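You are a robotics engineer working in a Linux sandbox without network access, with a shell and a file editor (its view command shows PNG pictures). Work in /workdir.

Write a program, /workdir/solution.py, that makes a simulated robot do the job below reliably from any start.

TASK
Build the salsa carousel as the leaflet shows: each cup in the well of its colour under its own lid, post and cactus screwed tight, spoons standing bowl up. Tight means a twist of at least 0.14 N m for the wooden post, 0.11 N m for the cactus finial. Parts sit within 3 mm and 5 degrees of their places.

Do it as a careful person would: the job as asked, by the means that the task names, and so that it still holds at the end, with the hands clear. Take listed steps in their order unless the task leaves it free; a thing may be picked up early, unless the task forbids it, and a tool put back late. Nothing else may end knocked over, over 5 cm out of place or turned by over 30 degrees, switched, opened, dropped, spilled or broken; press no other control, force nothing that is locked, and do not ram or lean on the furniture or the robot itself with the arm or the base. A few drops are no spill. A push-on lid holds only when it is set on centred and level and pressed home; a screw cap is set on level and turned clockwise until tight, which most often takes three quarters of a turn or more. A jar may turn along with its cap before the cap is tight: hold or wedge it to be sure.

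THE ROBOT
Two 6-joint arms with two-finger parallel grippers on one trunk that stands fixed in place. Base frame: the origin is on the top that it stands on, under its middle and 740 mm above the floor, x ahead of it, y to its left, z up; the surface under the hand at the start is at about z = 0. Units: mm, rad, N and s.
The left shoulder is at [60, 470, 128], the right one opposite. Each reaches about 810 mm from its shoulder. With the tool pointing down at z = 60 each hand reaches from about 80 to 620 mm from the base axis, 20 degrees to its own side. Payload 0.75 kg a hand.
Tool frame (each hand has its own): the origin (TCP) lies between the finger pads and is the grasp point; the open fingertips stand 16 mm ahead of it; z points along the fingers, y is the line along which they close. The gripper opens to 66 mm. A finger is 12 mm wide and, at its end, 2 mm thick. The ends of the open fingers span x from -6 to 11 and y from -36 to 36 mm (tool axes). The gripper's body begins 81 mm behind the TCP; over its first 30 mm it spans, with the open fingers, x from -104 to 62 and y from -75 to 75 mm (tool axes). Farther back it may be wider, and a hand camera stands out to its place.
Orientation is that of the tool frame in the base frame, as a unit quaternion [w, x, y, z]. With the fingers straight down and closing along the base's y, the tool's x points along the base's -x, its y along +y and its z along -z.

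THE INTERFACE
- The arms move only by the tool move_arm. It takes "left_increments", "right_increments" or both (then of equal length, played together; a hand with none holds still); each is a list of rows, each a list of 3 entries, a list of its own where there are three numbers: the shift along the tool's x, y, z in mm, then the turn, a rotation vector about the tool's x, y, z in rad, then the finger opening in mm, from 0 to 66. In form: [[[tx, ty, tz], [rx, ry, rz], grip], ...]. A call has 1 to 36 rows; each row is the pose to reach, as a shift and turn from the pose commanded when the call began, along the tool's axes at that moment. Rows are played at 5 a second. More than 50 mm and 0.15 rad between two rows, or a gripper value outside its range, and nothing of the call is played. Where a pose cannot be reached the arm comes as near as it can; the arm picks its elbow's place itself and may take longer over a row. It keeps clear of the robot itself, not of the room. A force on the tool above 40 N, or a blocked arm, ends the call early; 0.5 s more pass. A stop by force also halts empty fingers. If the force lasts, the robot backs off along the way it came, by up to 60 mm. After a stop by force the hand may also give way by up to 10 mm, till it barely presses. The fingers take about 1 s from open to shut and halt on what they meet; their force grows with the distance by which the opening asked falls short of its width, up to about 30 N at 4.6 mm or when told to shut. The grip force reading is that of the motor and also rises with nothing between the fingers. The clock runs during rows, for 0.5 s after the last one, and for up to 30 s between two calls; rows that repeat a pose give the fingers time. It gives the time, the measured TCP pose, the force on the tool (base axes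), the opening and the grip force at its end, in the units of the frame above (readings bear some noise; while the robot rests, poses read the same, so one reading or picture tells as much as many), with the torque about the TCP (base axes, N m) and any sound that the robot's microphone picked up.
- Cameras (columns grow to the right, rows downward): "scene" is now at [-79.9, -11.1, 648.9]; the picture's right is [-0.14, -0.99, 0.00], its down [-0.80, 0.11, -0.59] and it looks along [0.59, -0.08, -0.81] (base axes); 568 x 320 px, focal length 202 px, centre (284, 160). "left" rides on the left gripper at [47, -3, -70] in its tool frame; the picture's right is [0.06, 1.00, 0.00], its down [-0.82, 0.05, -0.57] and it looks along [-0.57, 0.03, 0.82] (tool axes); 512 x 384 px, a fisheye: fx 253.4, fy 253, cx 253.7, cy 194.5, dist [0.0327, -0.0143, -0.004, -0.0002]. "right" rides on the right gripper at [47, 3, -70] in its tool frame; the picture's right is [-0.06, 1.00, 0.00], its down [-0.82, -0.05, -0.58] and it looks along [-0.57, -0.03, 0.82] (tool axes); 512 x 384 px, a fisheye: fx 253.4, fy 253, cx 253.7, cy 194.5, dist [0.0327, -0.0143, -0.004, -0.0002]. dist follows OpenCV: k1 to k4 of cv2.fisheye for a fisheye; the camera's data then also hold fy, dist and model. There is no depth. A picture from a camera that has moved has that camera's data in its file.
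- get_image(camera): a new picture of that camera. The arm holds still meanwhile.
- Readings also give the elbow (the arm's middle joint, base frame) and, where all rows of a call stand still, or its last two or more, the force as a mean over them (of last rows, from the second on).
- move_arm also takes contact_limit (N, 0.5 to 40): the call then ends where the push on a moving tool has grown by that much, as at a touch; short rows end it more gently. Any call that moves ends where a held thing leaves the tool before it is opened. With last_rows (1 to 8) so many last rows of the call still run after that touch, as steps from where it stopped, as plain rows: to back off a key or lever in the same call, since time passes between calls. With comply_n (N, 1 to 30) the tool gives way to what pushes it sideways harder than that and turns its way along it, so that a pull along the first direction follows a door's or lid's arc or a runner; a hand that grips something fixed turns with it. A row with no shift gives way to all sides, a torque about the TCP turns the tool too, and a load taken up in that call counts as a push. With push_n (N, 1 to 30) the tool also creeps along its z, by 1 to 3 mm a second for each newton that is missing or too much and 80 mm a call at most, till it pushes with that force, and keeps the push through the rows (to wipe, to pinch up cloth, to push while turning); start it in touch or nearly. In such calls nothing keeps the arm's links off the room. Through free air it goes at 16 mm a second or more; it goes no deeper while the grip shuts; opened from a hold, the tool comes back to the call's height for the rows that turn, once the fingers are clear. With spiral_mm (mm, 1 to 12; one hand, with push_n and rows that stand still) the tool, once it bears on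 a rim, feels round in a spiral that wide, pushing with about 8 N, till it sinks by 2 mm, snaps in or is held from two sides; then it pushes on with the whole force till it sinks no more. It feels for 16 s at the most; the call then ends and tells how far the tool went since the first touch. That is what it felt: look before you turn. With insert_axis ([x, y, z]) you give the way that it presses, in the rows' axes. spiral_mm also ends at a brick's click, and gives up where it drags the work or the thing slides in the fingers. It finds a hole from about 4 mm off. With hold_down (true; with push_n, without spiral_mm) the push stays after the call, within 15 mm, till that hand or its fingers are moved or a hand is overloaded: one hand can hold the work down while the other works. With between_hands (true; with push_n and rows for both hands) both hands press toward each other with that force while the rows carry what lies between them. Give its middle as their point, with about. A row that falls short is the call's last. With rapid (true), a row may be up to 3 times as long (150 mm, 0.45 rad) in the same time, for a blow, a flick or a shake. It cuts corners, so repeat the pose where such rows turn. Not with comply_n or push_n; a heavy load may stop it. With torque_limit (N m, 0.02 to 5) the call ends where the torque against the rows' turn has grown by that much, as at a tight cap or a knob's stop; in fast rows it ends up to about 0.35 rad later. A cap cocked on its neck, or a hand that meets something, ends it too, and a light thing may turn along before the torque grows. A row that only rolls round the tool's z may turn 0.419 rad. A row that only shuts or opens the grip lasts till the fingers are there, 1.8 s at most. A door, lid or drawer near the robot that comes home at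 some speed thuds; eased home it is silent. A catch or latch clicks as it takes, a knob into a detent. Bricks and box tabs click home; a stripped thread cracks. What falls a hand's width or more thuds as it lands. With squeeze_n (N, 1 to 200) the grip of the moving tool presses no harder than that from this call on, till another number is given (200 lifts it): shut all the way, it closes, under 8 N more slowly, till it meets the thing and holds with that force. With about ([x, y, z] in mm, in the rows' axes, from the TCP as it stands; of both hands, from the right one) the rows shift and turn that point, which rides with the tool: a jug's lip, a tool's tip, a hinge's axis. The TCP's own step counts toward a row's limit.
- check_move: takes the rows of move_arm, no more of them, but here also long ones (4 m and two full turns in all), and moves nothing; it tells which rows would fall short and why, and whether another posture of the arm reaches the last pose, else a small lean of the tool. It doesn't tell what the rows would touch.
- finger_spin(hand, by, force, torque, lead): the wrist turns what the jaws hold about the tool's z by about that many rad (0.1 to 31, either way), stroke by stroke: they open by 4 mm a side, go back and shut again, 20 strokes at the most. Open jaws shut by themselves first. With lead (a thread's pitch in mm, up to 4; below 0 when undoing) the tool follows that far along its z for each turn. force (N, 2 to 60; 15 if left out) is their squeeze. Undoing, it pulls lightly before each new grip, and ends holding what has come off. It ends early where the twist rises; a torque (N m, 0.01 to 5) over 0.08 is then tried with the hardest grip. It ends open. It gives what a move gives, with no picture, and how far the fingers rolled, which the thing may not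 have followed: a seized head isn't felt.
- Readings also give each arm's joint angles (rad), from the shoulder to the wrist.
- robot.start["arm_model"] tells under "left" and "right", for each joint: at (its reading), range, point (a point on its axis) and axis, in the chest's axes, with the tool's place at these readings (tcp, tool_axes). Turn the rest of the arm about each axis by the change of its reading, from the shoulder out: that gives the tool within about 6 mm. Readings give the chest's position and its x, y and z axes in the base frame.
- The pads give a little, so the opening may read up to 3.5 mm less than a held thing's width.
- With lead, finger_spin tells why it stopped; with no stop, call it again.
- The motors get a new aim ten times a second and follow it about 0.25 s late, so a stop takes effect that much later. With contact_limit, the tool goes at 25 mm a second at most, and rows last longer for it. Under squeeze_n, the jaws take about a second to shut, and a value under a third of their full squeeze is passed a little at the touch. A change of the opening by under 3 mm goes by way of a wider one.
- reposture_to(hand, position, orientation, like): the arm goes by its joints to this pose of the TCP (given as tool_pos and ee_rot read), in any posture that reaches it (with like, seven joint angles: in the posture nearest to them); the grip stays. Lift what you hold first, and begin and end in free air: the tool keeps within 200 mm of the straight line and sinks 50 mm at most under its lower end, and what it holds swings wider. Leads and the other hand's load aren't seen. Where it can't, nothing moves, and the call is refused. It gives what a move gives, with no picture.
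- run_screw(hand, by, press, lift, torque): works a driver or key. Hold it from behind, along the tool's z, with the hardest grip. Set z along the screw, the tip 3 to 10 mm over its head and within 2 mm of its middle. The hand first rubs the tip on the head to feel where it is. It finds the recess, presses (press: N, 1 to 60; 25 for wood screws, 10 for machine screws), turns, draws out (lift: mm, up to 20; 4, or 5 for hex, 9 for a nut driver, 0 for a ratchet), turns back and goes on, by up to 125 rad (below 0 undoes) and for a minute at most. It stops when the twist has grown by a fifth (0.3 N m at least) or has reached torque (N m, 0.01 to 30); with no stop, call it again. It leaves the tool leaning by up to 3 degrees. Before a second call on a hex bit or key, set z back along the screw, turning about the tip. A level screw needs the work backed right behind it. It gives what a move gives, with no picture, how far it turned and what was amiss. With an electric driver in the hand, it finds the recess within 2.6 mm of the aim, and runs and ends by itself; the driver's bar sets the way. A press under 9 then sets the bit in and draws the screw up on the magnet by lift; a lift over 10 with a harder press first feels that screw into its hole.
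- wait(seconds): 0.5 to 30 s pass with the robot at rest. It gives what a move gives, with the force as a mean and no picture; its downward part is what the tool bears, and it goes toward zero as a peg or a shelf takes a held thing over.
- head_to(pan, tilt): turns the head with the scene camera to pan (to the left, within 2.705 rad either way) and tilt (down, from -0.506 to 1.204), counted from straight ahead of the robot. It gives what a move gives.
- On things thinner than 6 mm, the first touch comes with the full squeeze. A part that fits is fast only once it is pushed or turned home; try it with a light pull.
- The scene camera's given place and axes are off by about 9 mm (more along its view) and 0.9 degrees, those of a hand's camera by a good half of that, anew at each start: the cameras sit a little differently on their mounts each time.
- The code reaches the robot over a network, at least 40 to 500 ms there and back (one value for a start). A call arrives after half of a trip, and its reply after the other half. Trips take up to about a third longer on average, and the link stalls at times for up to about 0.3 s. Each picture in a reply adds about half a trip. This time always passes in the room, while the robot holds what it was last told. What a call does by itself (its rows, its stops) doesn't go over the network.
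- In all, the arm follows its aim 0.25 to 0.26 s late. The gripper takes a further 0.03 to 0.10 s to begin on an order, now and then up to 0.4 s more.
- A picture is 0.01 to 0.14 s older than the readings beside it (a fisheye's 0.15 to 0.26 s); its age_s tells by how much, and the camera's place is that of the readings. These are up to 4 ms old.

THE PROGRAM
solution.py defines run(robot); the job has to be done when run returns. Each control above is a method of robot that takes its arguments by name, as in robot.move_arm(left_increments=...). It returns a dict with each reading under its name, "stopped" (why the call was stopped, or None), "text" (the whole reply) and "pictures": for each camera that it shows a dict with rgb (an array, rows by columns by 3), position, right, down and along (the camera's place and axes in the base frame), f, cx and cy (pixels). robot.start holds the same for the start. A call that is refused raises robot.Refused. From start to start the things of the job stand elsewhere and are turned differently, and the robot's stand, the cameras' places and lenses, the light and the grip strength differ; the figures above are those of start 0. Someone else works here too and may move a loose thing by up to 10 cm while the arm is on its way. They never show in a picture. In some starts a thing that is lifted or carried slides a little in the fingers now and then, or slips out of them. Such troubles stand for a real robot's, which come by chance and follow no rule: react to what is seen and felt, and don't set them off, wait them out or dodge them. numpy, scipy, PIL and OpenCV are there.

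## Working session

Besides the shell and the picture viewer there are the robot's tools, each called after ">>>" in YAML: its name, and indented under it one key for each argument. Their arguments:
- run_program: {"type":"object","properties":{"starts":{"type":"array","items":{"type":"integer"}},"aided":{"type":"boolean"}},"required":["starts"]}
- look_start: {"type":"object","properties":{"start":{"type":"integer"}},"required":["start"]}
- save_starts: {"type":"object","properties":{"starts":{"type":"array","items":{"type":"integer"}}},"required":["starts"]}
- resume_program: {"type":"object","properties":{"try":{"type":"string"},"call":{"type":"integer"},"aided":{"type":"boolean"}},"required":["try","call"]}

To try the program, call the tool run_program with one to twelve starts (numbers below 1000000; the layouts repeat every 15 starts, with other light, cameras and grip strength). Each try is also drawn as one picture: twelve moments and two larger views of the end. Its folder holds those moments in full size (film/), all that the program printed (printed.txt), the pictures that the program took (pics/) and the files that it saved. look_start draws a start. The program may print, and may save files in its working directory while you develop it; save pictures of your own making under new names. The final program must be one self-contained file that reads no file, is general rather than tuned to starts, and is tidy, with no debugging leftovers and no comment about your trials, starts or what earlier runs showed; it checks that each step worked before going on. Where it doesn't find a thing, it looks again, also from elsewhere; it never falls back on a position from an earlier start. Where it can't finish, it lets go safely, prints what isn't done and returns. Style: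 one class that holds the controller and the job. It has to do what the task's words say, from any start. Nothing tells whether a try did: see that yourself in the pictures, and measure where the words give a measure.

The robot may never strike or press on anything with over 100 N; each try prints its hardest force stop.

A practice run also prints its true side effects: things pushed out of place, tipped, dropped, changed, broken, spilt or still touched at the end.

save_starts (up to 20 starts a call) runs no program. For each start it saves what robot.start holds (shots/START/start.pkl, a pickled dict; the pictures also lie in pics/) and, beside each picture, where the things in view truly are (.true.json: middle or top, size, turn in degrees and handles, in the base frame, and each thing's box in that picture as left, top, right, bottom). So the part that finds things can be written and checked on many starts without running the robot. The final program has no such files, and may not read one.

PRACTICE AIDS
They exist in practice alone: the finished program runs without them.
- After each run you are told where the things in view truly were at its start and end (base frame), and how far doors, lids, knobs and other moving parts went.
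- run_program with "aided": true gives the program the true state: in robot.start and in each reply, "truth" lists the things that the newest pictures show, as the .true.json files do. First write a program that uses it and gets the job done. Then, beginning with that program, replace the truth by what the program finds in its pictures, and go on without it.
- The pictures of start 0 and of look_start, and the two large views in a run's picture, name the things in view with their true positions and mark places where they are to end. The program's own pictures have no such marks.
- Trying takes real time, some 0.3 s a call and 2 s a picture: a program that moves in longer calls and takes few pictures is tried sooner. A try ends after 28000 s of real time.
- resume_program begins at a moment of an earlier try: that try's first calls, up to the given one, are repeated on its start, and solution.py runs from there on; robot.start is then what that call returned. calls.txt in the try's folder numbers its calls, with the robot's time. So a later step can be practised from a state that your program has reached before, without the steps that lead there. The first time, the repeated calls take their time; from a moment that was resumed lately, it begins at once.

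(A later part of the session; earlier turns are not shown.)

```bash
cd /workdir; ls -R runs/003_start0; cut -c1-400 runs/003_start0/printed.txt; cat runs/003_start0/calls.txt | cut -c1-300
```

```text
runs/003_start0:
calls.txt
film
film.png
pics
printed.txt
solution.py

runs/003_start0/film:
00_0s.png
01_0s.png
02_5s.png
03_5s.png
04_5s.png
05_5s.png
06_11s.png
07_11s.png
08_11s.png
09_11s.png
10_13s.png
11_13s.png

runs/003_start0/pics:
000_left.json
000_left.png
000_right.json
000_right.png
000_scene.json
000_scene.png
003_left.json
003_left.png
006_left.json
006_left.png
008_left.json
008_left.png
010_left.json
010_left.png
013_left.json
013_left.png
015_left.json
015_left.png
['Refused', 'start']
[{'name': 'carousel foot', 'centre': [268.0, 40.0, 39.0], 'size': [140.0, 140.0, 77.0], 'yaw': 97.0, 'tilt': 0, 'foot_top_z': [0.0, 77.0]}, {'name': 'glide ring', 'centre': [393.0, 264.0, 4.0], 'size': [54.0, 54.0, 8.0], 'yaw': -158.0, 'tilt': 0, 'foot_top_z': [0.0, 8.0]}, {'name': 'brass collar', 'centre': [331.0, 478.0, 4.0], 'size': [28.0, 28.0, 8.0], 'yaw': -169.0, 'tilt': 0, 'foot_top_z': [0.
right [ 300. -300.  250.] -> [302.5, -296.0, 250.4] [-0.001, 0.001, 1.0, 0.002] None [] 1.1258296966552734
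t: 1.7
left_tool_pos: [340.8, 89.1, 225.9]
left_ee_rot: [-0.005, 0.004, 1.0, 0.006]
left_force: [3.4, -3.2, 3.9]
left_wrist_torque: [0.2, 0.15, 0.0]
left_gripper_width: 66.1
left_grasp_force: 0.1
left_joint angles: [0.935, 0.436, 0.0, 0.963, 0.002, 1.758, 0.927]
left_elbow: [168.3, 325.6, 375.6]
right_tool_pos: [302.5, -296.0, 250.4]
right_ee_rot: [-0.001, 0.001, 1.0, 0.002]
right_force: [6.4, 3.9, 2.4]
right_wrist_torque: [0.03, -0.3, -0.02]
right_gripper_width: 66.1
right_grasp_force: 0.2
right_joint angles: [0.62, -0.199, 0.0, 1.716, 0.003, 1.627, 0.621]
right_elbow: [61.0, -469.9, 433.2]
right joints allow a turn about the tool's z of: [2.443, -3.665]
chest position: [-0.0, -0.0, 127.9]
chest axes: [[1.0, 0.0, 0.0], [0.0, 1.0, 0.0], [0.0, 0.0, 1.0]]
head pan, tilt: [-0.138, 0.939]
left [400.  50. 260.] -> [397.3, 51.7, 261.5] [0.213, 0.001, 0.977, 0.001] None [] 1.1035096645355225
taken
dict_keys(['stopped', 'text', 'taken', 'truth', 'pictures'])
[{'name': 'carousel foot', 'centre': [268.0, 40.0, 39.0], 'size': [140.0, 140.0, 77.0], 'yaw': 97.0, 'tilt': 0, 'foot_top_z': [0.0, 77.0]}, {'name': 'glide ring', 'centre': [393.0, 264.0, 4.0], 'size': [54.0, 54.0, 8.0], 'yaw': -158.0, 'tilt': 0, 'foot_top_z': [0.0, 8.0]}, {'name': 'brass collar', 'centre': [331.0, 478.0, 4.0], 'size': [28.0, 28.0, 8.0], 'yaw': -169.0, 'tilt': 0, 'foot_top_z': [0.
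left [470.  90. 230.] -> [472.7, 89.6, 218.6] [0.249, -0.003, 0.969, 0.007] None [] 1.0843162536621094
left [470.   0. 230.] -> [468.4, 27.3, 229.9] [0.257, 0.0, 0.966, -0.001] None [] 0.9777843952178955
left [470.   0. 160.] -> [469.1, 26.5, 144.6] [0.249, 0.003, 0.969, 0.009] None [] 1.026336431503296
left [470.  90. 160.] -> [469.7, 116.4, 151.1] [0.251, -0.003, 0.968, 0.006] None [] 1.3909060955047607
left [350. 200. 200.] -> [350.7, 225.7, 197.2] [0.001, -0.001, 1.0, -0.003] None [] 1.3860433101654053
[{'name': 'carousel foot', 'centre': [268.0, 40.0, 39.0], 'size': [140.0, 140.0, 77.0], 'yaw': 97.0, 'tilt': 0, 'foot_top_z': [0.0, 77.0]}, {'name': 'glide ring', 'centre': [393.0, 264.0, 4.0], 'size': [54.0, 54.0, 8.0], 'yaw': -158.0, 'tilt': 0, 'foot_top_z': [0.0, 8.0]}, {'name': 'brass collar', 'centre': [331.0, 478.0, 4.0], 'size': [28.0, 28.0, 8.0], 'yaw': -169.0, 'tilt': 0, 'foot_top_z': [0.
1 1.7 s move_arm
2 3.3 s move_arm
3 3.6 s get_image
4 5.1 s move_arm
5 5.4 s get_image
6 7.0 s move_arm
7 7.3 s get_image
8 8.8 s move_arm
9 9.1 s get_image
10 10.7 s move_arm
11 10.9 s get_image
12 12.9 s move_arm
13 13.1 s get_image
```

View /workdir/runs/003_start0/film.png

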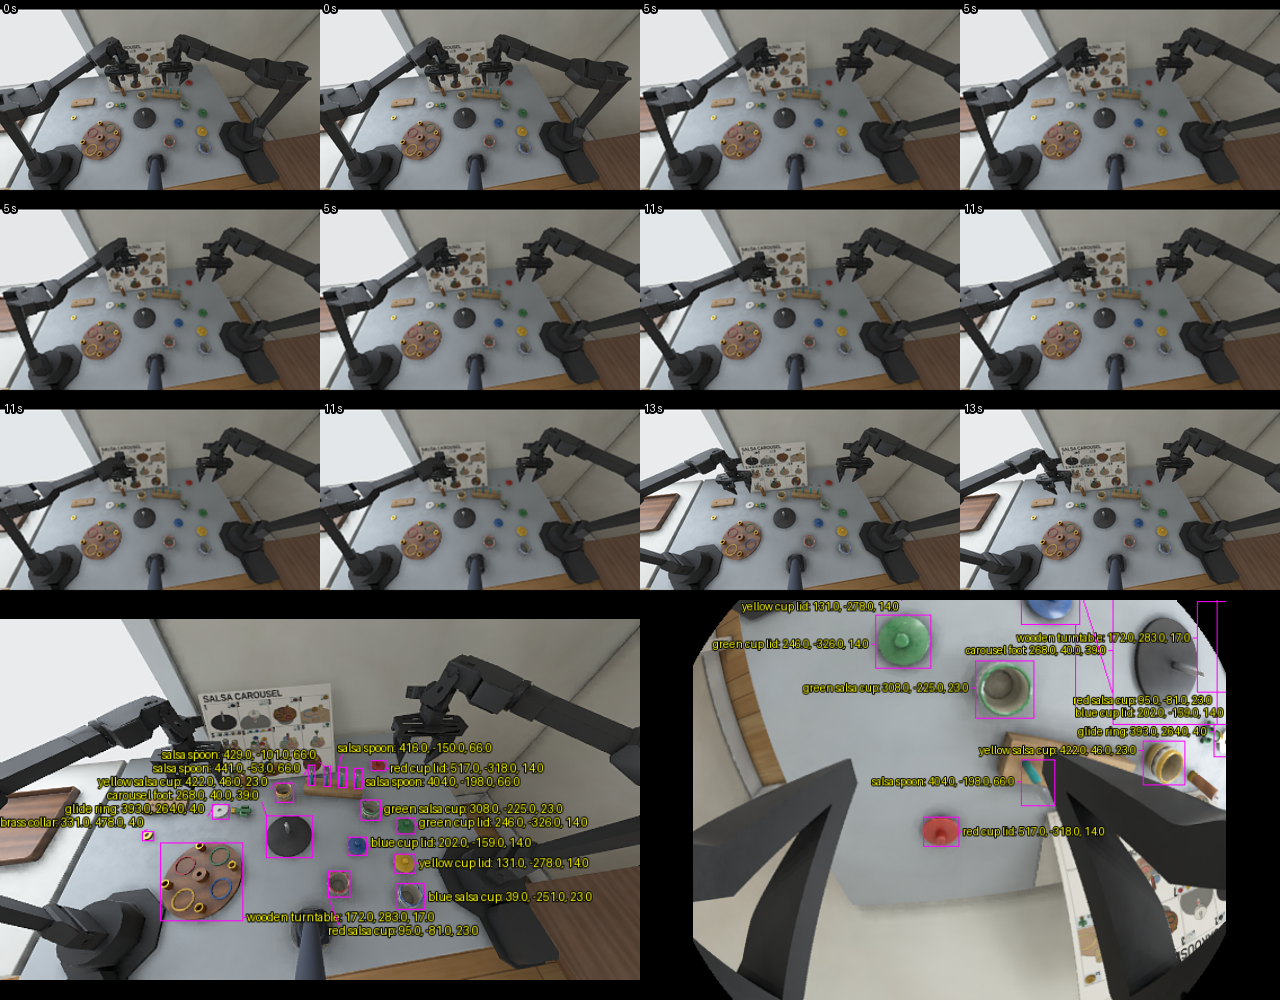

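```bash
cd /workdir; mkdir -p dev; cat > dev/undist.py <<'EOF'
import numpy as np, cv2, json, sys
def load(path):
    d=json.load(open(path.replace('.png','.json'))); d['rgb']=cv2.imread(path)[...,::-1].copy()
    for k in('position','right','down','along'): d[k]=np.array(d[k],float)
    return d
def project(p,P):
    R=np.stack([p['right'],p['down'],p['along']]); c=(np.asarray(P,float)-p['position'])@R.T
    if p.get('model')=='fisheye':
        r=np.hypot(c[...,0],c[...,1])+1e-9; th=np.arctan2(r,c[...,2]); k=p['dist']
        td=th*(1+k[0]*th**2+k[1]*th**4+k[2]*th**6+k[3]*th**8)
        return np.stack([p['cx']+p['f']*td*c[...,0]/r,p['cy']+p['fy']*td*c[...,1]/r],-1)
    return np.stack([p['cx']+p['f']*c[...,0]/c[...,2],p['cy']+p['f']*c[...,1]/c[...,2]],-1)
def plane(p,o,u,v,nu,nv):
    a,b=np.meshgrid(np.arange(nu),np.arange(nv))
    P=np.array(o)+a[...,None]*np.array(u)+b[...,None]*np.array(v)
    m=project(p,P).astype(np.float32)
    return cv2.remap(p['rgb'],m[...,0],m[...,1],cv2.INTER_CUBIC)
EOF
python3 -c "
import cv2,numpy as np
ims=[cv2.resize(cv2.imread(f'runs/003_start0/pics/{n}_left.png')[::-1,::-1],None,fx=1.8,fy=1.8,interpolation=cv2.INTER_CUBIC) for n in ['006','008','010','013']]
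cv2.imwrite('/tmp/a.png',np.vstack([np.hstack(ims[:2]),np.hstack(ims[2:])]))
"
```

```text
(no output)
```

View /tmp/a.png

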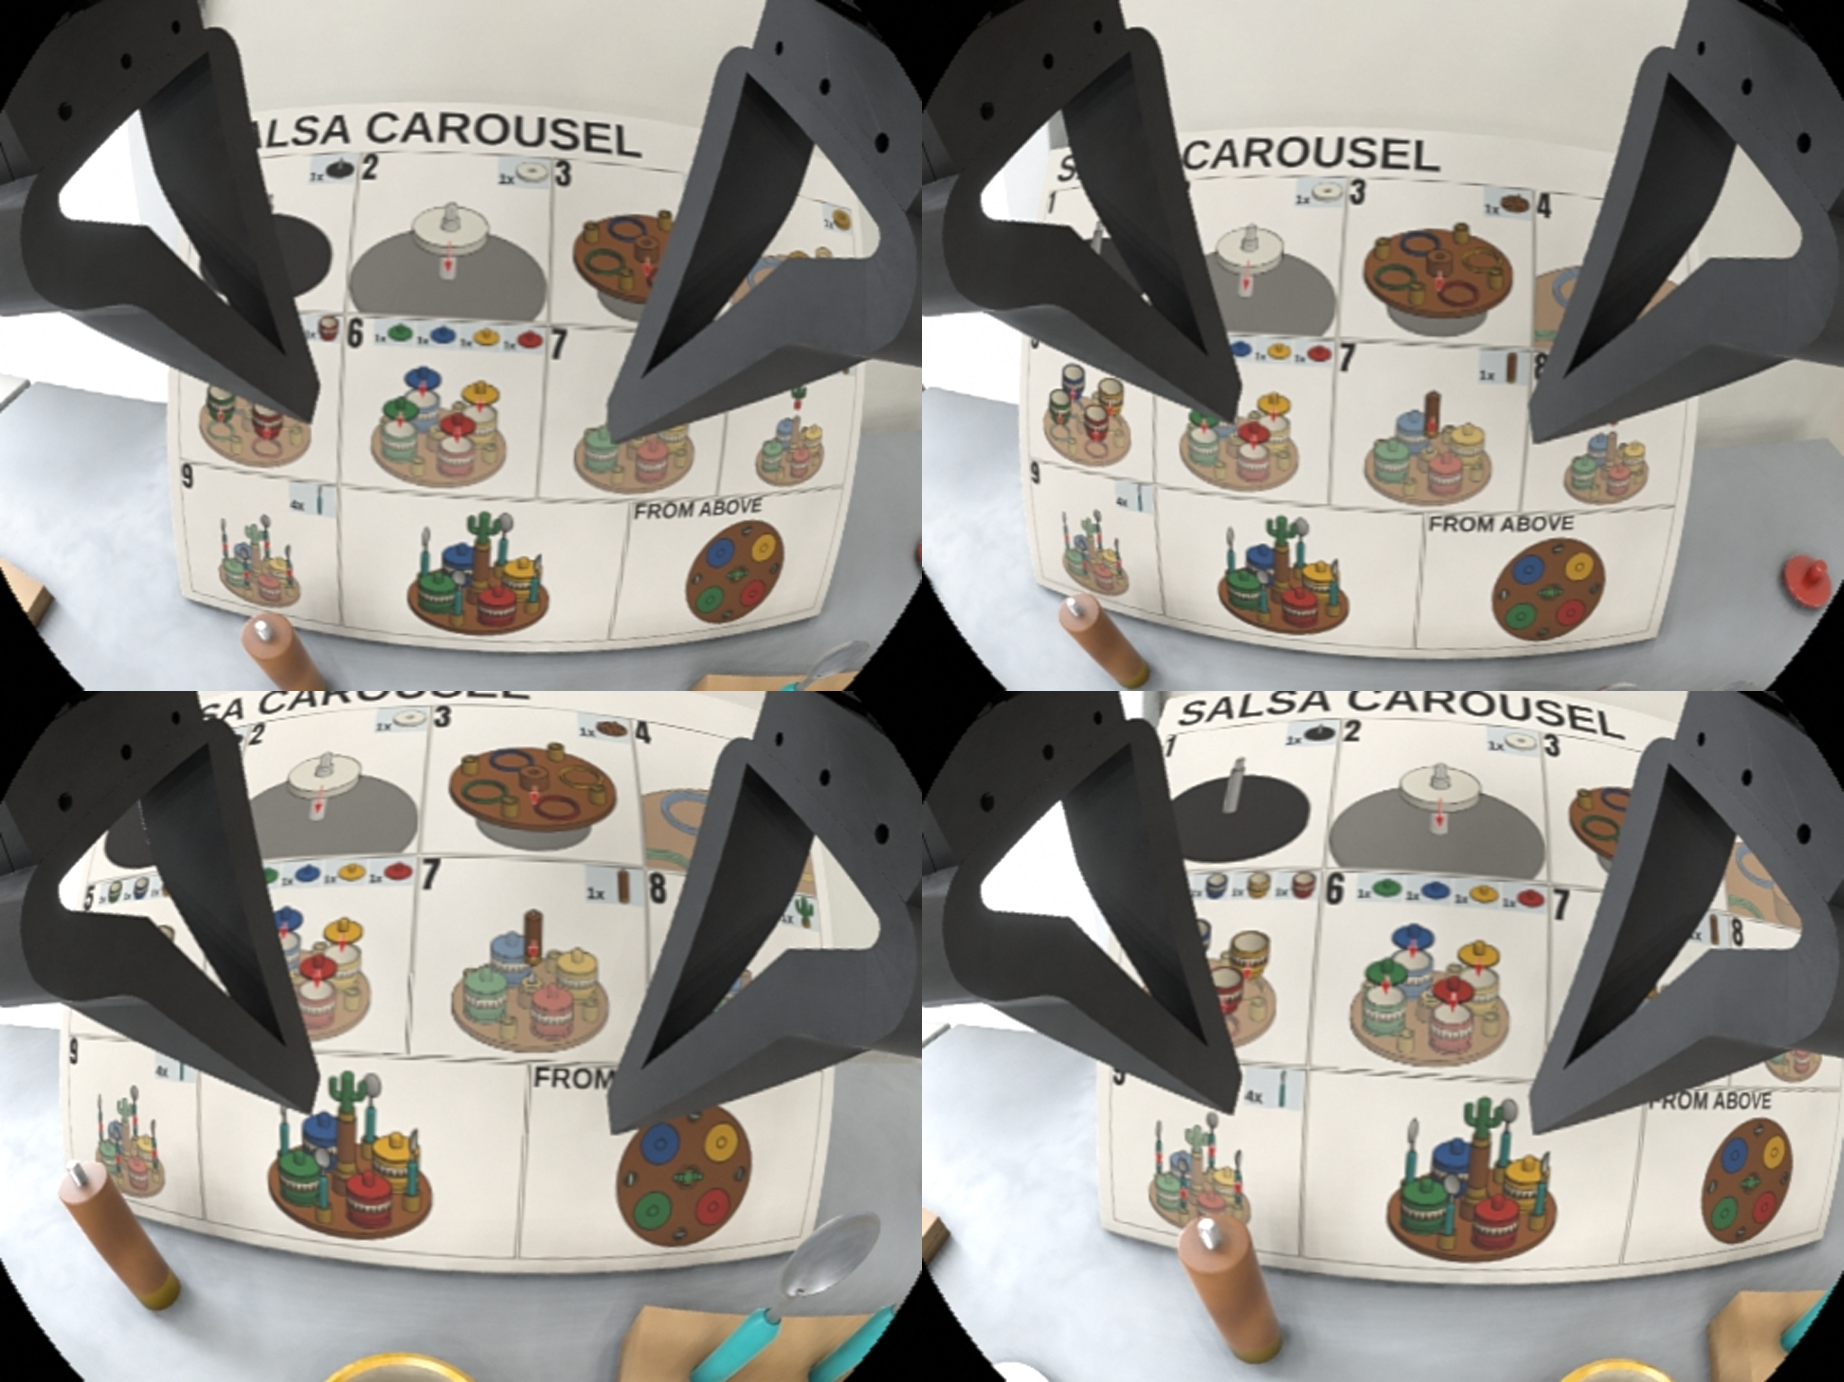

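```bash
cd /workdir; cat > dev/base0.py <<'EOF'
import numpy as np, pickle, time
from scipy.spatial.transform import Rotation as Rot
def Rq(q): return Rot.from_quat([q[1],q[2],q[3],q[0]]).as_matrix()
DOWN=np.diag([-1.,1,-1])
Rx=lambda a:Rot.from_euler('x',a,degrees=True).as_matrix()
Ry=lambda a:Rot.from_euler('y',a,degrees=True).as_matrix()
Rz=lambda a:Rot.from_euler('z',a,degrees=True).as_matrix()
class C:
    def __init__(s,robot):
        s.r=robot; s.last=robot.start; s.log=[('start',robot.start)]
        s.cmd={h:(np.array(robot.start[h+'_tool_pos'],float),Rq(robot.start[h+'_ee_rot'])) for h in('left','right')}
        s.g={'left':66,'right':66}
    def go(s,h,p,R,g=None,step=40,**kw):
        p0,R0=s.cmd[h]; p=np.array(p,float)
        if g is None: g=s.g[h]
        s.g[h]=g
        d=R0.T@(p-p0); w=Rot.from_matrix(R0.T@R).as_rotvec()
        n=int(max(1,np.ceil(np.linalg.norm(d)/step),np.ceil(np.linalg.norm(w)/.14)))
        rows=[[list(map(float,d*k/n)),list(map(float,w*k/n)),g] for k in range(1,n+1)]
        o=s.r.move_arm(**{h+'_increments':rows},**kw); s.last=o
        s.cmd[h]=(p,R)
        e=np.array(o[h+'_tool_pos'])-p; ew=np.degrees(Rot.from_matrix(Rq(o[h+'_ee_rot'])@R.T).as_rotvec())
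        extra=[l for l in o['text'].split('\n') if not l.startswith(('t:','left_','right_','chest','head','left joints','right joints'))]
        print(h,p.round(0),'err',e.round(1),ew.round(1),o['stopped'],extra)
        s.log.append(('move',h,p,R,o))
        if o['stopped'] or np.linalg.norm(e)>25: s.cmd[h]=(np.array(o[h+'_tool_pos'],float),Rq(o[h+'_ee_rot']))
        return o
    def pic(s,h):
        o=s.r.get_image(camera=h); s.log.append(('pic',h,o['pictures'][h],s.last,o.get('truth'))); return o
    def save(s): pickle.dump(s.log,open('log.pkl','wb'))
    def view(s,h,P,yaw,back,z,tilt=0):
        R=Rz(yaw)@Ry(-tilt)@DOWN
        p=np.array([P[0],P[1],z])-back*Rz(yaw)[:,0]
        s.go(h,p,R); s.pic(h)
EOF
cat dev/base0.py > solution.py; cat >> solution.py <<'EOF'
def run(robot):
    c=C(robot)
    c.go('right',[300,-300,250],DOWN)
    T=(172,283)
    for yaw,back,z,tilt in [(-60,0,200,0),(-60,0,120,0),(-60,40,70,0),(0,20,120,0),(60,20,120,0),(-120,20,120,0),(-180,20,120,0),(-120,0,120,0),(-60,0,120,0),(-60,-50,70,0),(-60,-50,140,-20)]:
        c.view('left',T,yaw,back,z,tilt)
    F=(268,40)
    c.go('left',[250,100,160],Rz(-60)@DOWN)
    for yaw,back,z,tilt in [(-60,0,160,0),(-60,0,110,0),(-60,40,70,0),(-60,50,50,25),(0,20,120,0),(-120,20,120,0)]:
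        c.view('left',F,yaw,back,z,tilt)
    c.go('left',[350,200,160],Rz(-60)@DOWN)
    for yaw,back,z,tilt in [(-30,0,160,0),(-30,20,100,0),(-30,30,40,0),(-30,50,40,25),(-30,50,160,0)]:
        c.view('left',(393,264),yaw,back,z,tilt)
    for yaw,back,z,tilt in [(0,0,140,0),(0,0,60,0),(0,10,35,0),(0,30,35,25),(0,-100,140,0)]:
        c.view('left',(331,478),yaw,back,z,tilt)
    c.go('left',[350,200,170],Rz(-30)@DOWN)
    c.view('left',(500,150),-30,40,150,0)
    c.view('left',(500,150),-30,50,110,25)
    c.go('left',[350,300,250],DOWN)
    for yaw,back,z,tilt in [(60,0,140,0),(60,10,80,0),(60,50,50,0),(60,55,45,25),(60,55,150,0)]:
        c.view('right',(308,-225) if yaw else 0,yaw+30,back,z,tilt) if False else c.view('right',(95,-81),yaw+30,back,z,tilt)
    for yaw,back,z,tilt in [(60,0,120,0),(60,10,60,0),(60,45,40,25),(60,45,160,0)]:
        c.view('right',(202,-159),yaw,back,z,tilt)
    for yaw,back,z,tilt in [(0,40,170,0),(0,50,110,0),(0,50,100,25),(0,50,170,0),(70,50,170,0)]:
        c.view('right',(416,-150),yaw,back,z,tilt)
    c.save()
EOF
```

```text
(no output)
```

>>> run_program:
  starts: [0]

```text
start 0: the program ran to its end; ended at 107 s after 91 calls; force stops 0; side effects: none; picture: runs/004_start0/film.png
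truly, at the start (base frame, mm): carousel foot middle [268.0, 40.0, 39.0], turned 97.0 degrees; glide ring middle [393.0, 264.0, 4.0], turned -158.0 degrees; brass collar middle [331.0, 478.0, 4.0], turned -169.0 degrees; wooden turntable middle [172.0, 283.0, 17.0], turned 99.0 degrees; red salsa cup middle [95.0, -81.0, 23.0], turned 25.0 degrees; red cup lid middle [517.0, -318.0, 14.0], turned -129.0 degrees; yellow salsa cup middle [422.0, 46.0, 23.0], turned 105.0 degrees; yellow cup lid middle [131.0, -278.0, 14.0], turned -2.0 degrees; blue salsa cup middle [39.0, -251.0, 23.0], turned 28.0 degrees; blue cup lid middle [202.0, -159.0, 14.0], turned 60.0 degrees; green salsa cup middle [308.0, -225.0, 23.0], turned -127.0 degrees; green cup lid middle [246.0, -326.0, 14.0], turned -134.0 degrees; salsa spoon middle [441.0, -53.0, 66.0], turned -104.0 degrees; salsa spoon middle [429.0, -101.0, 66.0], turned -104.0 degrees; salsa spoon middle [416.0, -150.0, 66.0], turned -104.0 degrees; salsa spoon middle [404.0, -198.0, 66.0], turned -104.0 degrees
truly, at the end (base frame, mm): carousel foot middle [268.0, 40.0, 39.0], turned 97.0 degrees; glide ring middle [320.0, 301.0, 4.0], turned -156.0 degrees; brass collar middle [331.0, 478.0, 4.0], turned -169.0 degrees; wooden turntable middle [172.0, 283.0, 17.0], turned 99.0 degrees; red salsa cup middle [95.0, -81.0, 23.0], turned 25.0 degrees; red cup lid middle [517.0, -318.0, 14.0], turned -129.0 degrees; yellow salsa cup middle [422.0, 46.0, 23.0], turned 105.0 degrees; yellow cup lid middle [131.0, -278.0, 14.0], turned -2.0 degrees; blue salsa cup middle [39.0, -251.0, 23.0], turned 28.0 degrees; blue cup lid middle [202.0, -159.0, 14.0], turned 60.0 degrees; green salsa cup middle [308.0, -225.0, 23.0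], turned -127.0 degrees; green cup lid middle [246.0, -326.0, 14.0], turned -134.0 degrees; salsa spoon middle [441.0, -53.0, 66.0], turned -104.0 degrees; salsa spoon middle [429.0, -101.0, 66.0], turned -104.0 degrees; salsa spoon middle [416.0, -150.0, 66.0], turned -104.0 degrees; salsa spoon middle [404.0, -198.0, 66.0], turned -104.0 degrees
0.5 -0.5  0.1] None []
left [250. 100. 160.] err [-2.3  4.2  1.4] [ 0.3  0.1 -0.2] None []
left [268.  40. 160.] err [-0.9  3.3 -0.3] [-0.1 -0.1 -0.3] None []
left [268.  40. 110.] err [0.3 0.2 7.3] [-0.5 -0.4 -0.3] None []
left [248.  75.  70.] err [ 1.2  1.4 -2.2] [ 0.8  0.2 -0.3] None []
left [243.  83.  50.] err [ 1.   1.4 -2.2] [0.7 0.1 0.3] None []
left [248.  40. 120.] err [-1.1  1.3  2. ] [ 0.1 -0.5 -0.7] None []
left [278.  57. 120.] err [-0.7 -0.2 -0.8] [ 0.1 -0.2  0.3] None []
left [350. 200. 160.] err [ 0.2  1.1 -3.4] [ 0.2  0.  -0.3] None []
left [393. 264. 160.] err [ 0.5  0.5 -4. ] [-0.1  0.6  0.1] None []
left [376. 274. 100.] err [ 1.3  0.4 -1.1] [-0.1  0.4  0.2] None []
left [367. 279.  40.] err [1.7 0.7 4.8] [-0.6 -0.4  0.1] None []
left [350. 289.  40.] err [ 0.7 -0.5 -0.7] [-0.3  0.6  0.2] None []
left [350. 289. 160.] err [-4.5  2.3  1.3] [-0.4 -0.2  0.1] None []
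left [331. 478. 140.] err [-0.8 -3.3 -2.7] [-0.9  0.6  0.1] None []
left [331. 478.  60.] err [-0.5 -2.   4.3] [-0.8 -0.2 -0.2] None []
left [321. 478.  35.] err [ 0.9 -1.5  4.4] [-0.8 -0.2 -0.1] None []
left [301. 478.  35.] err [-1.1 -2.7 -1.1] [-0.9  0.5  0. ] None []
left [431. 478. 140.] err [-5.2 -2.1 -1.9] [-1.  -0.1  0.2] None []
left [350. 200. 170.] err [-1.8 -0.2  0. ] [-0.2  0.1 -0. ] None []
left [465. 170. 150.] err [-2.   1.5 -0.2] [-0.2  0.3  0.1] None []
left [457. 175. 110.] err [ 0.8 -0.1 -6.2] [0.5 1.1 0.3] None []
left [350. 300. 250.] err [ 0.8  0.1 -7.7] [ 0.2  0.6 -0.3] None []
right [ 95. -81. 140.] err [ 0.6 -3.4  1.3] [-0.2 -0.5 -0.2] None []
right [ 95. -91.  80.] err [0.6 0.3 4.8] [ 0.7 -0.6 -0.2] None []
right [  95. -131.   50.] err [ 0.   1.4 -2.1] [-0.8 -0.5 -0.1] None []
right [  95. -136.   45.] err [ 0.5  0.9 -2.2] [-0.6 -0.5  0.4] None []
right [  95. -136.  150.] err [ 1.6 -2.8 -1.6] [ 0.4 -0.4 -0.2] None []
right [ 202. -159.  120.] err [-0.2 -0.5  5. ] [ 0.5 -0.6  0.3] None []
right [ 197. -168.   60.] err [1.3 3.5 6. ] [ 0.7 -0.7  0.2] None []
right [ 180. -198.   40.] err [ 2.3  1.5 -0.8] [-0.3  0.  -0.1] None []
right [ 180. -198.  160.] err [-0.9 -2.5 -0.6] [ 0.3 -0.8  0.3] None []
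right [ 376. -150.  170.] err [-1.6 -2.   1.4] [0.  0.  0.3] None []
right [ 366. -150.  110.] err [ 0.5 -0.2  8.2] [ 0.6 -0.5  0. ] None []
right [ 366. -150.  100.] err [-0.7  0.6 -5.5] [-0.4  0.8 -0.2] None []
right [ 366. -150.  170.] err [-1.  -2.3  0.2] [ 0.2 -0.5  0.2] None []
right [ 399. -197.  170.] err [ 0.2  1.8 -5. ] [-0.3  0.6 -0.2] None []
```

```bash
cd /workdir; ls runs/*; cat runs/004*/printed.txt
```

```text
runs/002_start1:
pics

runs/003_start0:
calls.txt
film
film.png
pics
printed.txt
solution.py

runs/004_start0:
calls.txt
film
film.png
log.pkl
pics
printed.txt
solution.py
right [ 300. -300.  250.] err [2.1 3.6 0.7] [ 0.2  0.1 -0.2] None []
left [172. 283. 200.] err [ 1.6 -2.6  3. ] [-0.4 -0.4  0.4] None []
left [172. 283. 120.] err [ 0.6 -2.5  4.3] [-0.6 -0.6 -0. ] None []
left [152. 318.  70.] err [-0.1 -3.2  0.9] [-0.2 -0.3 -0. ] None []
left [152. 283. 120.] err [-0.3  1.9 -1.2] [-0.2 -0.3 -0.1] None []
left [162. 266. 120.] err [-1.6  2.3 -0.8] [-0.2 -0.4 -0.4] None []
left [182. 300. 120.] err [ 0.4 -2.5  1.4] [-0.4 -0.4  0.3] None []
left [192. 283. 120.] err [-1.7  2.  -0.4] [0.1 0.  0.5] None []
left [172. 283. 120.] err [ 1.2 -1.5  1. ] [-0.4 -0.4 -0.3] None []
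left [172. 283. 120.] err [ 0.8 -0.8  0.5] [-0.4 -0.4  0.1] None []
left [197. 240.  70.] err [-1.9  2.1  1.4] [ 0.  -0.2  0.1] None []
left [197. 240. 140.] err [-1.3  1.   0.3] [-0.5 -0.5  0.1] None []
left [250. 100. 160.] err [-2.3  4.2  1.4] [ 0.3  0.1 -0.2] None []
left [268.  40. 160.] err [-0.9  3.3 -0.3] [-0.1 -0.1 -0.3] None []
left [268.  40. 110.] err [0.3 0.2 7.3] [-0.5 -0.4 -0.3] None []
left [248.  75.  70.] err [ 1.2  1.4 -2.2] [ 0.8  0.2 -0.3] None []
left [243.  83.  50.] err [ 1.   1.4 -2.2] [0.7 0.1 0.3] None []
left [248.  40. 120.] err [-1.1  1.3  2. ] [ 0.1 -0.5 -0.7] None []
left [278.  57. 120.] err [-0.7 -0.2 -0.8] [ 0.1 -0.2  0.3] None []
left [350. 200. 160.] err [ 0.2  1.1 -3.4] [ 0.2  0.  -0.3] None []
left [393. 264. 160.] err [ 0.5  0.5 -4. ] [-0.1  0.6  0.1] None []
left [376. 274. 100.] err [ 1.3  0.4 -1.1] [-0.1  0.4  0.2] None []
left [367. 279.  40.] err [1.7 0.7 4.8] [-0.6 -0.4  0.1] None []
left [350. 289.  40.] err [ 0.7 -0.5 -0.7] [-0.3  0.6  0.2] None []
left [350. 289. 160.] err [-4.5  2.3  1.3] [-0.4 -0.2  0.1] None []
left [331. 478. 140.] err [-0.8 -3.3 -2.7] [-0.9  0.6  0.1] None []
left [331. 478.  60.] err [-0.5 -2.   4.3] [-0.8 -0.2 -0.2] None []
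left [321. 478.  35.] err [ 0.9 -1.5  4.4] [-0.8 -0.2 -0.1] None []
left [301. 478.  35.] err [-1.1 -2.7 -1.1] [-0.9  0.5  0. ] None []
left [431. 478. 140.] err [-5.2 -2.1 -1.9] [-1.  -0.1  0.2] None []
left [350. 200. 170.] err [-1.8 -0.2  0. ] [-0.2  0.1 -0. ] None []
left [465. 170. 150.] err [-2.   1.5 -0.2] [-0.2  0.3  0.1] None []
left [457. 175. 110.] err [ 0.8 -0.1 -6.2] [0.5 1.1 0.3] None []
left [350. 300. 250.] err [ 0.8  0.1 -7.7] [ 0.2  0.6 -0.3] None []
right [ 95. -81. 140.] err [ 0.6 -3.4  1.3] [-0.2 -0.5 -0.2] None []
right [ 95. -91.  80.] err [0.6 0.3 4.8] [ 0.7 -0.6 -0.2] None []
right [  95. -131.   50.] err [ 0.   1.4 -2.1] [-0.8 -0.5 -0.1] None []
right [  95. -136.   45.] err [ 0.5  0.9 -2.2] [-0.6 -0.5  0.4] None []
right [  95. -136.  150.] err [ 1.6 -2.8 -1.6] [ 0.4 -0.4 -0.2] None []
right [ 202. -159.  120.] err [-0.2 -0.5  5. ] [ 0.5 -0.6  0.3] None []
right [ 197. -168.   60.] err [1.3 3.5 6. ] [ 0.7 -0.7  0.2] None []
right [ 180. -198.   40.] err [ 2.3  1.5 -0.8] [-0.3  0.  -0.1] None []
right [ 180. -198.  160.] err [-0.9 -2.5 -0.6] [ 0.3 -0.8  0.3] None []
right [ 376. -150.  170.] err [-1.6 -2.   1.4] [0.  0.  0.3] None []
right [ 366. -150.  110.] err [ 0.5 -0.2  8.2] [ 0.6 -0.5  0. ] None []
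right [ 366. -150.  100.] err [-0.7  0.6 -5.5] [-0.4  0.8 -0.2] None []
right [ 366. -150.  170.] err [-1.  -2.3  0.2] [ 0.2 -0.5  0.2] None []
right [ 399. -197.  170.] err [ 0.2  1.8 -5. ] [-0.3  0.6 -0.2] None []
```

```bash
cd /workdir; cat > dev/sheet.py <<'EOF'
import cv2,numpy as np,sys,glob
def sheet(ims,cols,out='/tmp/a.png',labels=None):
    ims=[np.ascontiguousarray(i) for i in ims]
    h=max(i.shape[0] for i in ims); w=max(i.shape[1] for i in ims)
    rows=(len(ims)+cols-1)//cols
    W=np.zeros((rows*h,cols*w,3),np.uint8)
    for k,i in enumerate(ims):
        y,x=(k//cols)*h,(k%cols)*w
        W[y:y+i.shape[0],x:x+i.shape[1]]=i
        if labels is not None: cv2.putText(W,str(labels[k]),(x+3,y+14),0,.5,(255,0,255),1)
    cv2.imwrite(out,W[...,::-1])
if __name__=='__main__':
    run=glob.glob(f'/workdir/runs/{sys.argv[1]}*')[0]; fs=sorted(glob.glob(run+'/pics/*.png'))
    a,b,cols,sc=int(sys.argv[2]),int(sys.argv[3]),int(sys.argv[4]),float(sys.argv[5])
    sheet([cv2.resize(cv2.imread(f)[...,::-1],None,fx=sc,fy=sc,interpolation=cv2.INTER_AREA if sc<1 else cv2.INTER_CUBIC) for f in fs[a:b]],cols,labels=[f'{a+i}:'+f.split('/')[-1][:-4] for i,f in enumerate(fs[a:b])])
EOF
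python3 dev/sheet.py 004 3 23 5 0.75; cp /tmp/a.png /tmp/b.png; python3 dev/sheet.py 004 23 46 6 0.65
```

```text
(no output)
```

View /tmp/b.png

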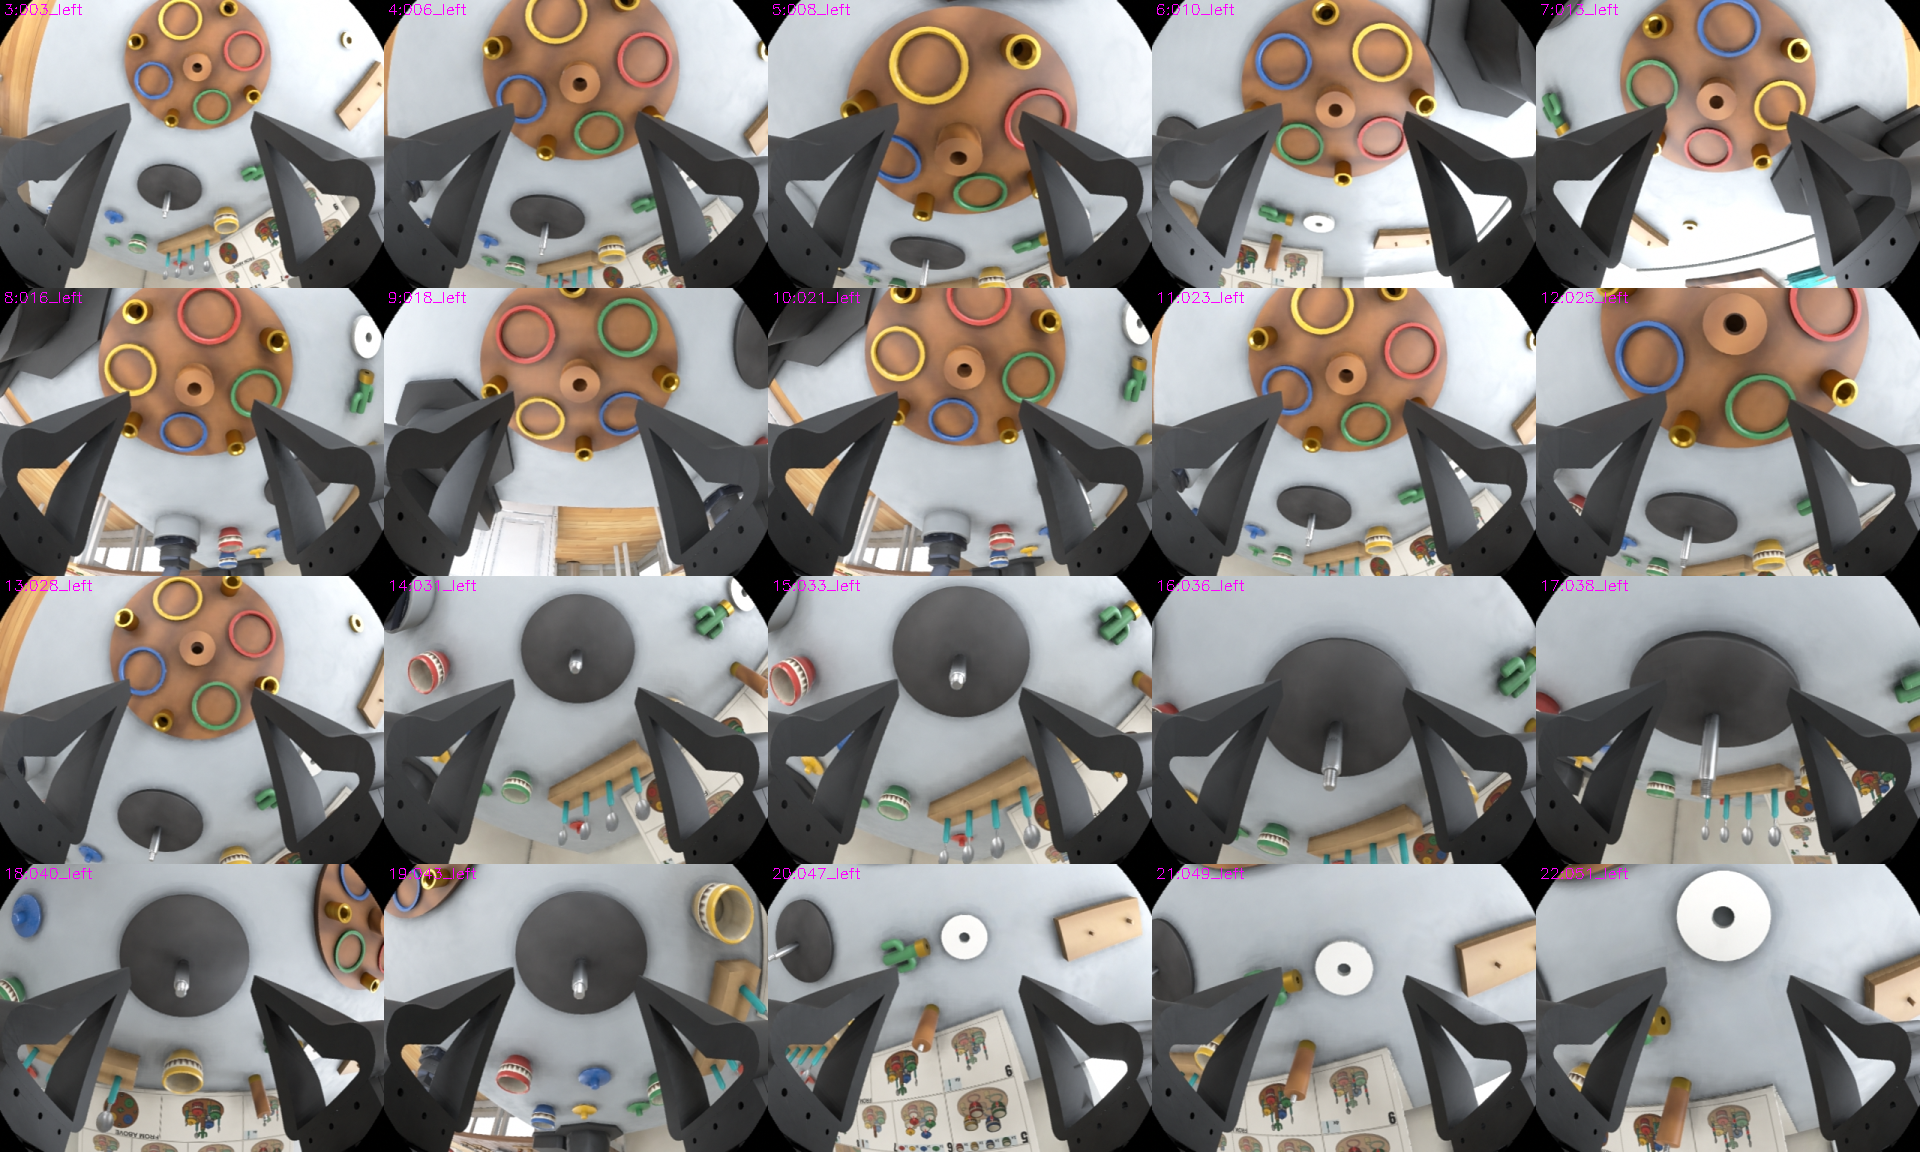

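View /tmp/a.png

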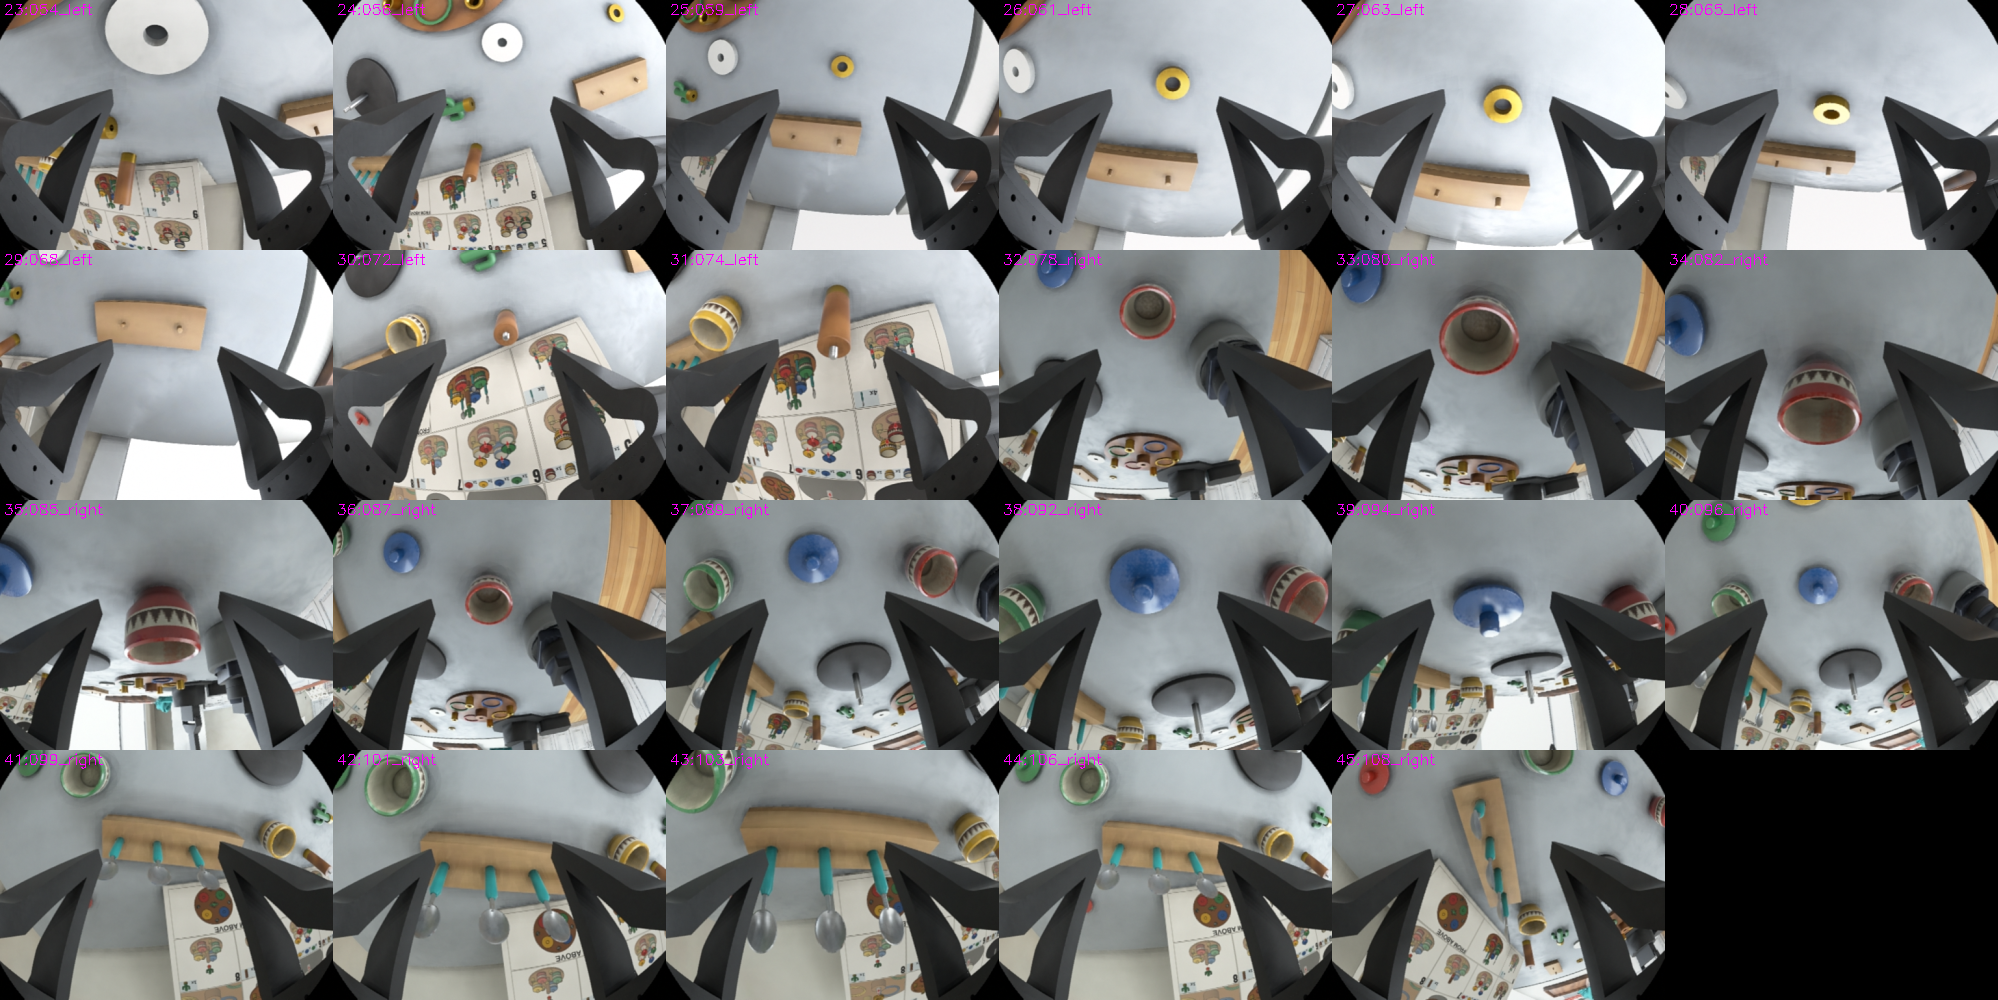

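```bash
cd /workdir; cat > /tmp/z.py <<'EOF'
import sys; sys.path.insert(0,'dev')
from sheet import *
fs=sorted(glob.glob('runs/004_start0/pics/*.png'))
def crop(i,x,y,r=50): 
    im=cv2.imread(fs[i])[...,::-1]; x=int(np.clip(x,r,512-r)); y=int(np.clip(y,r,384-r))
    return cv2.resize(im[y-r:y+r,x-r:x+r],(400,400),interpolation=cv2.INTER_CUBIC)
sheet([crop(6,165,285),crop(7,30,150),crop(8,480,130),crop(10,480,120),crop(14,440,60),crop(15,470,60),crop(20,180,120),crop(24,190,165)],4)
EOF
python3 /tmp/z.py; python3 -c "
import cv2,numpy as np,sys,pickle
sys.path.insert(0,'dev')
from undist import *; from sheet import *
ims=[]
for s in range(15):
    p=pickle.load(open(f'shots/{s}/start.pkl','rb'))['pictures']['scene']
    ims.append(plane(p,[680,720,0],[0,-1.8,0],[-1.8,0,0],400,330))
sheet(ims,5,'/tmp/b.png',labels=range(15))
"
```

```text
(no output)
```

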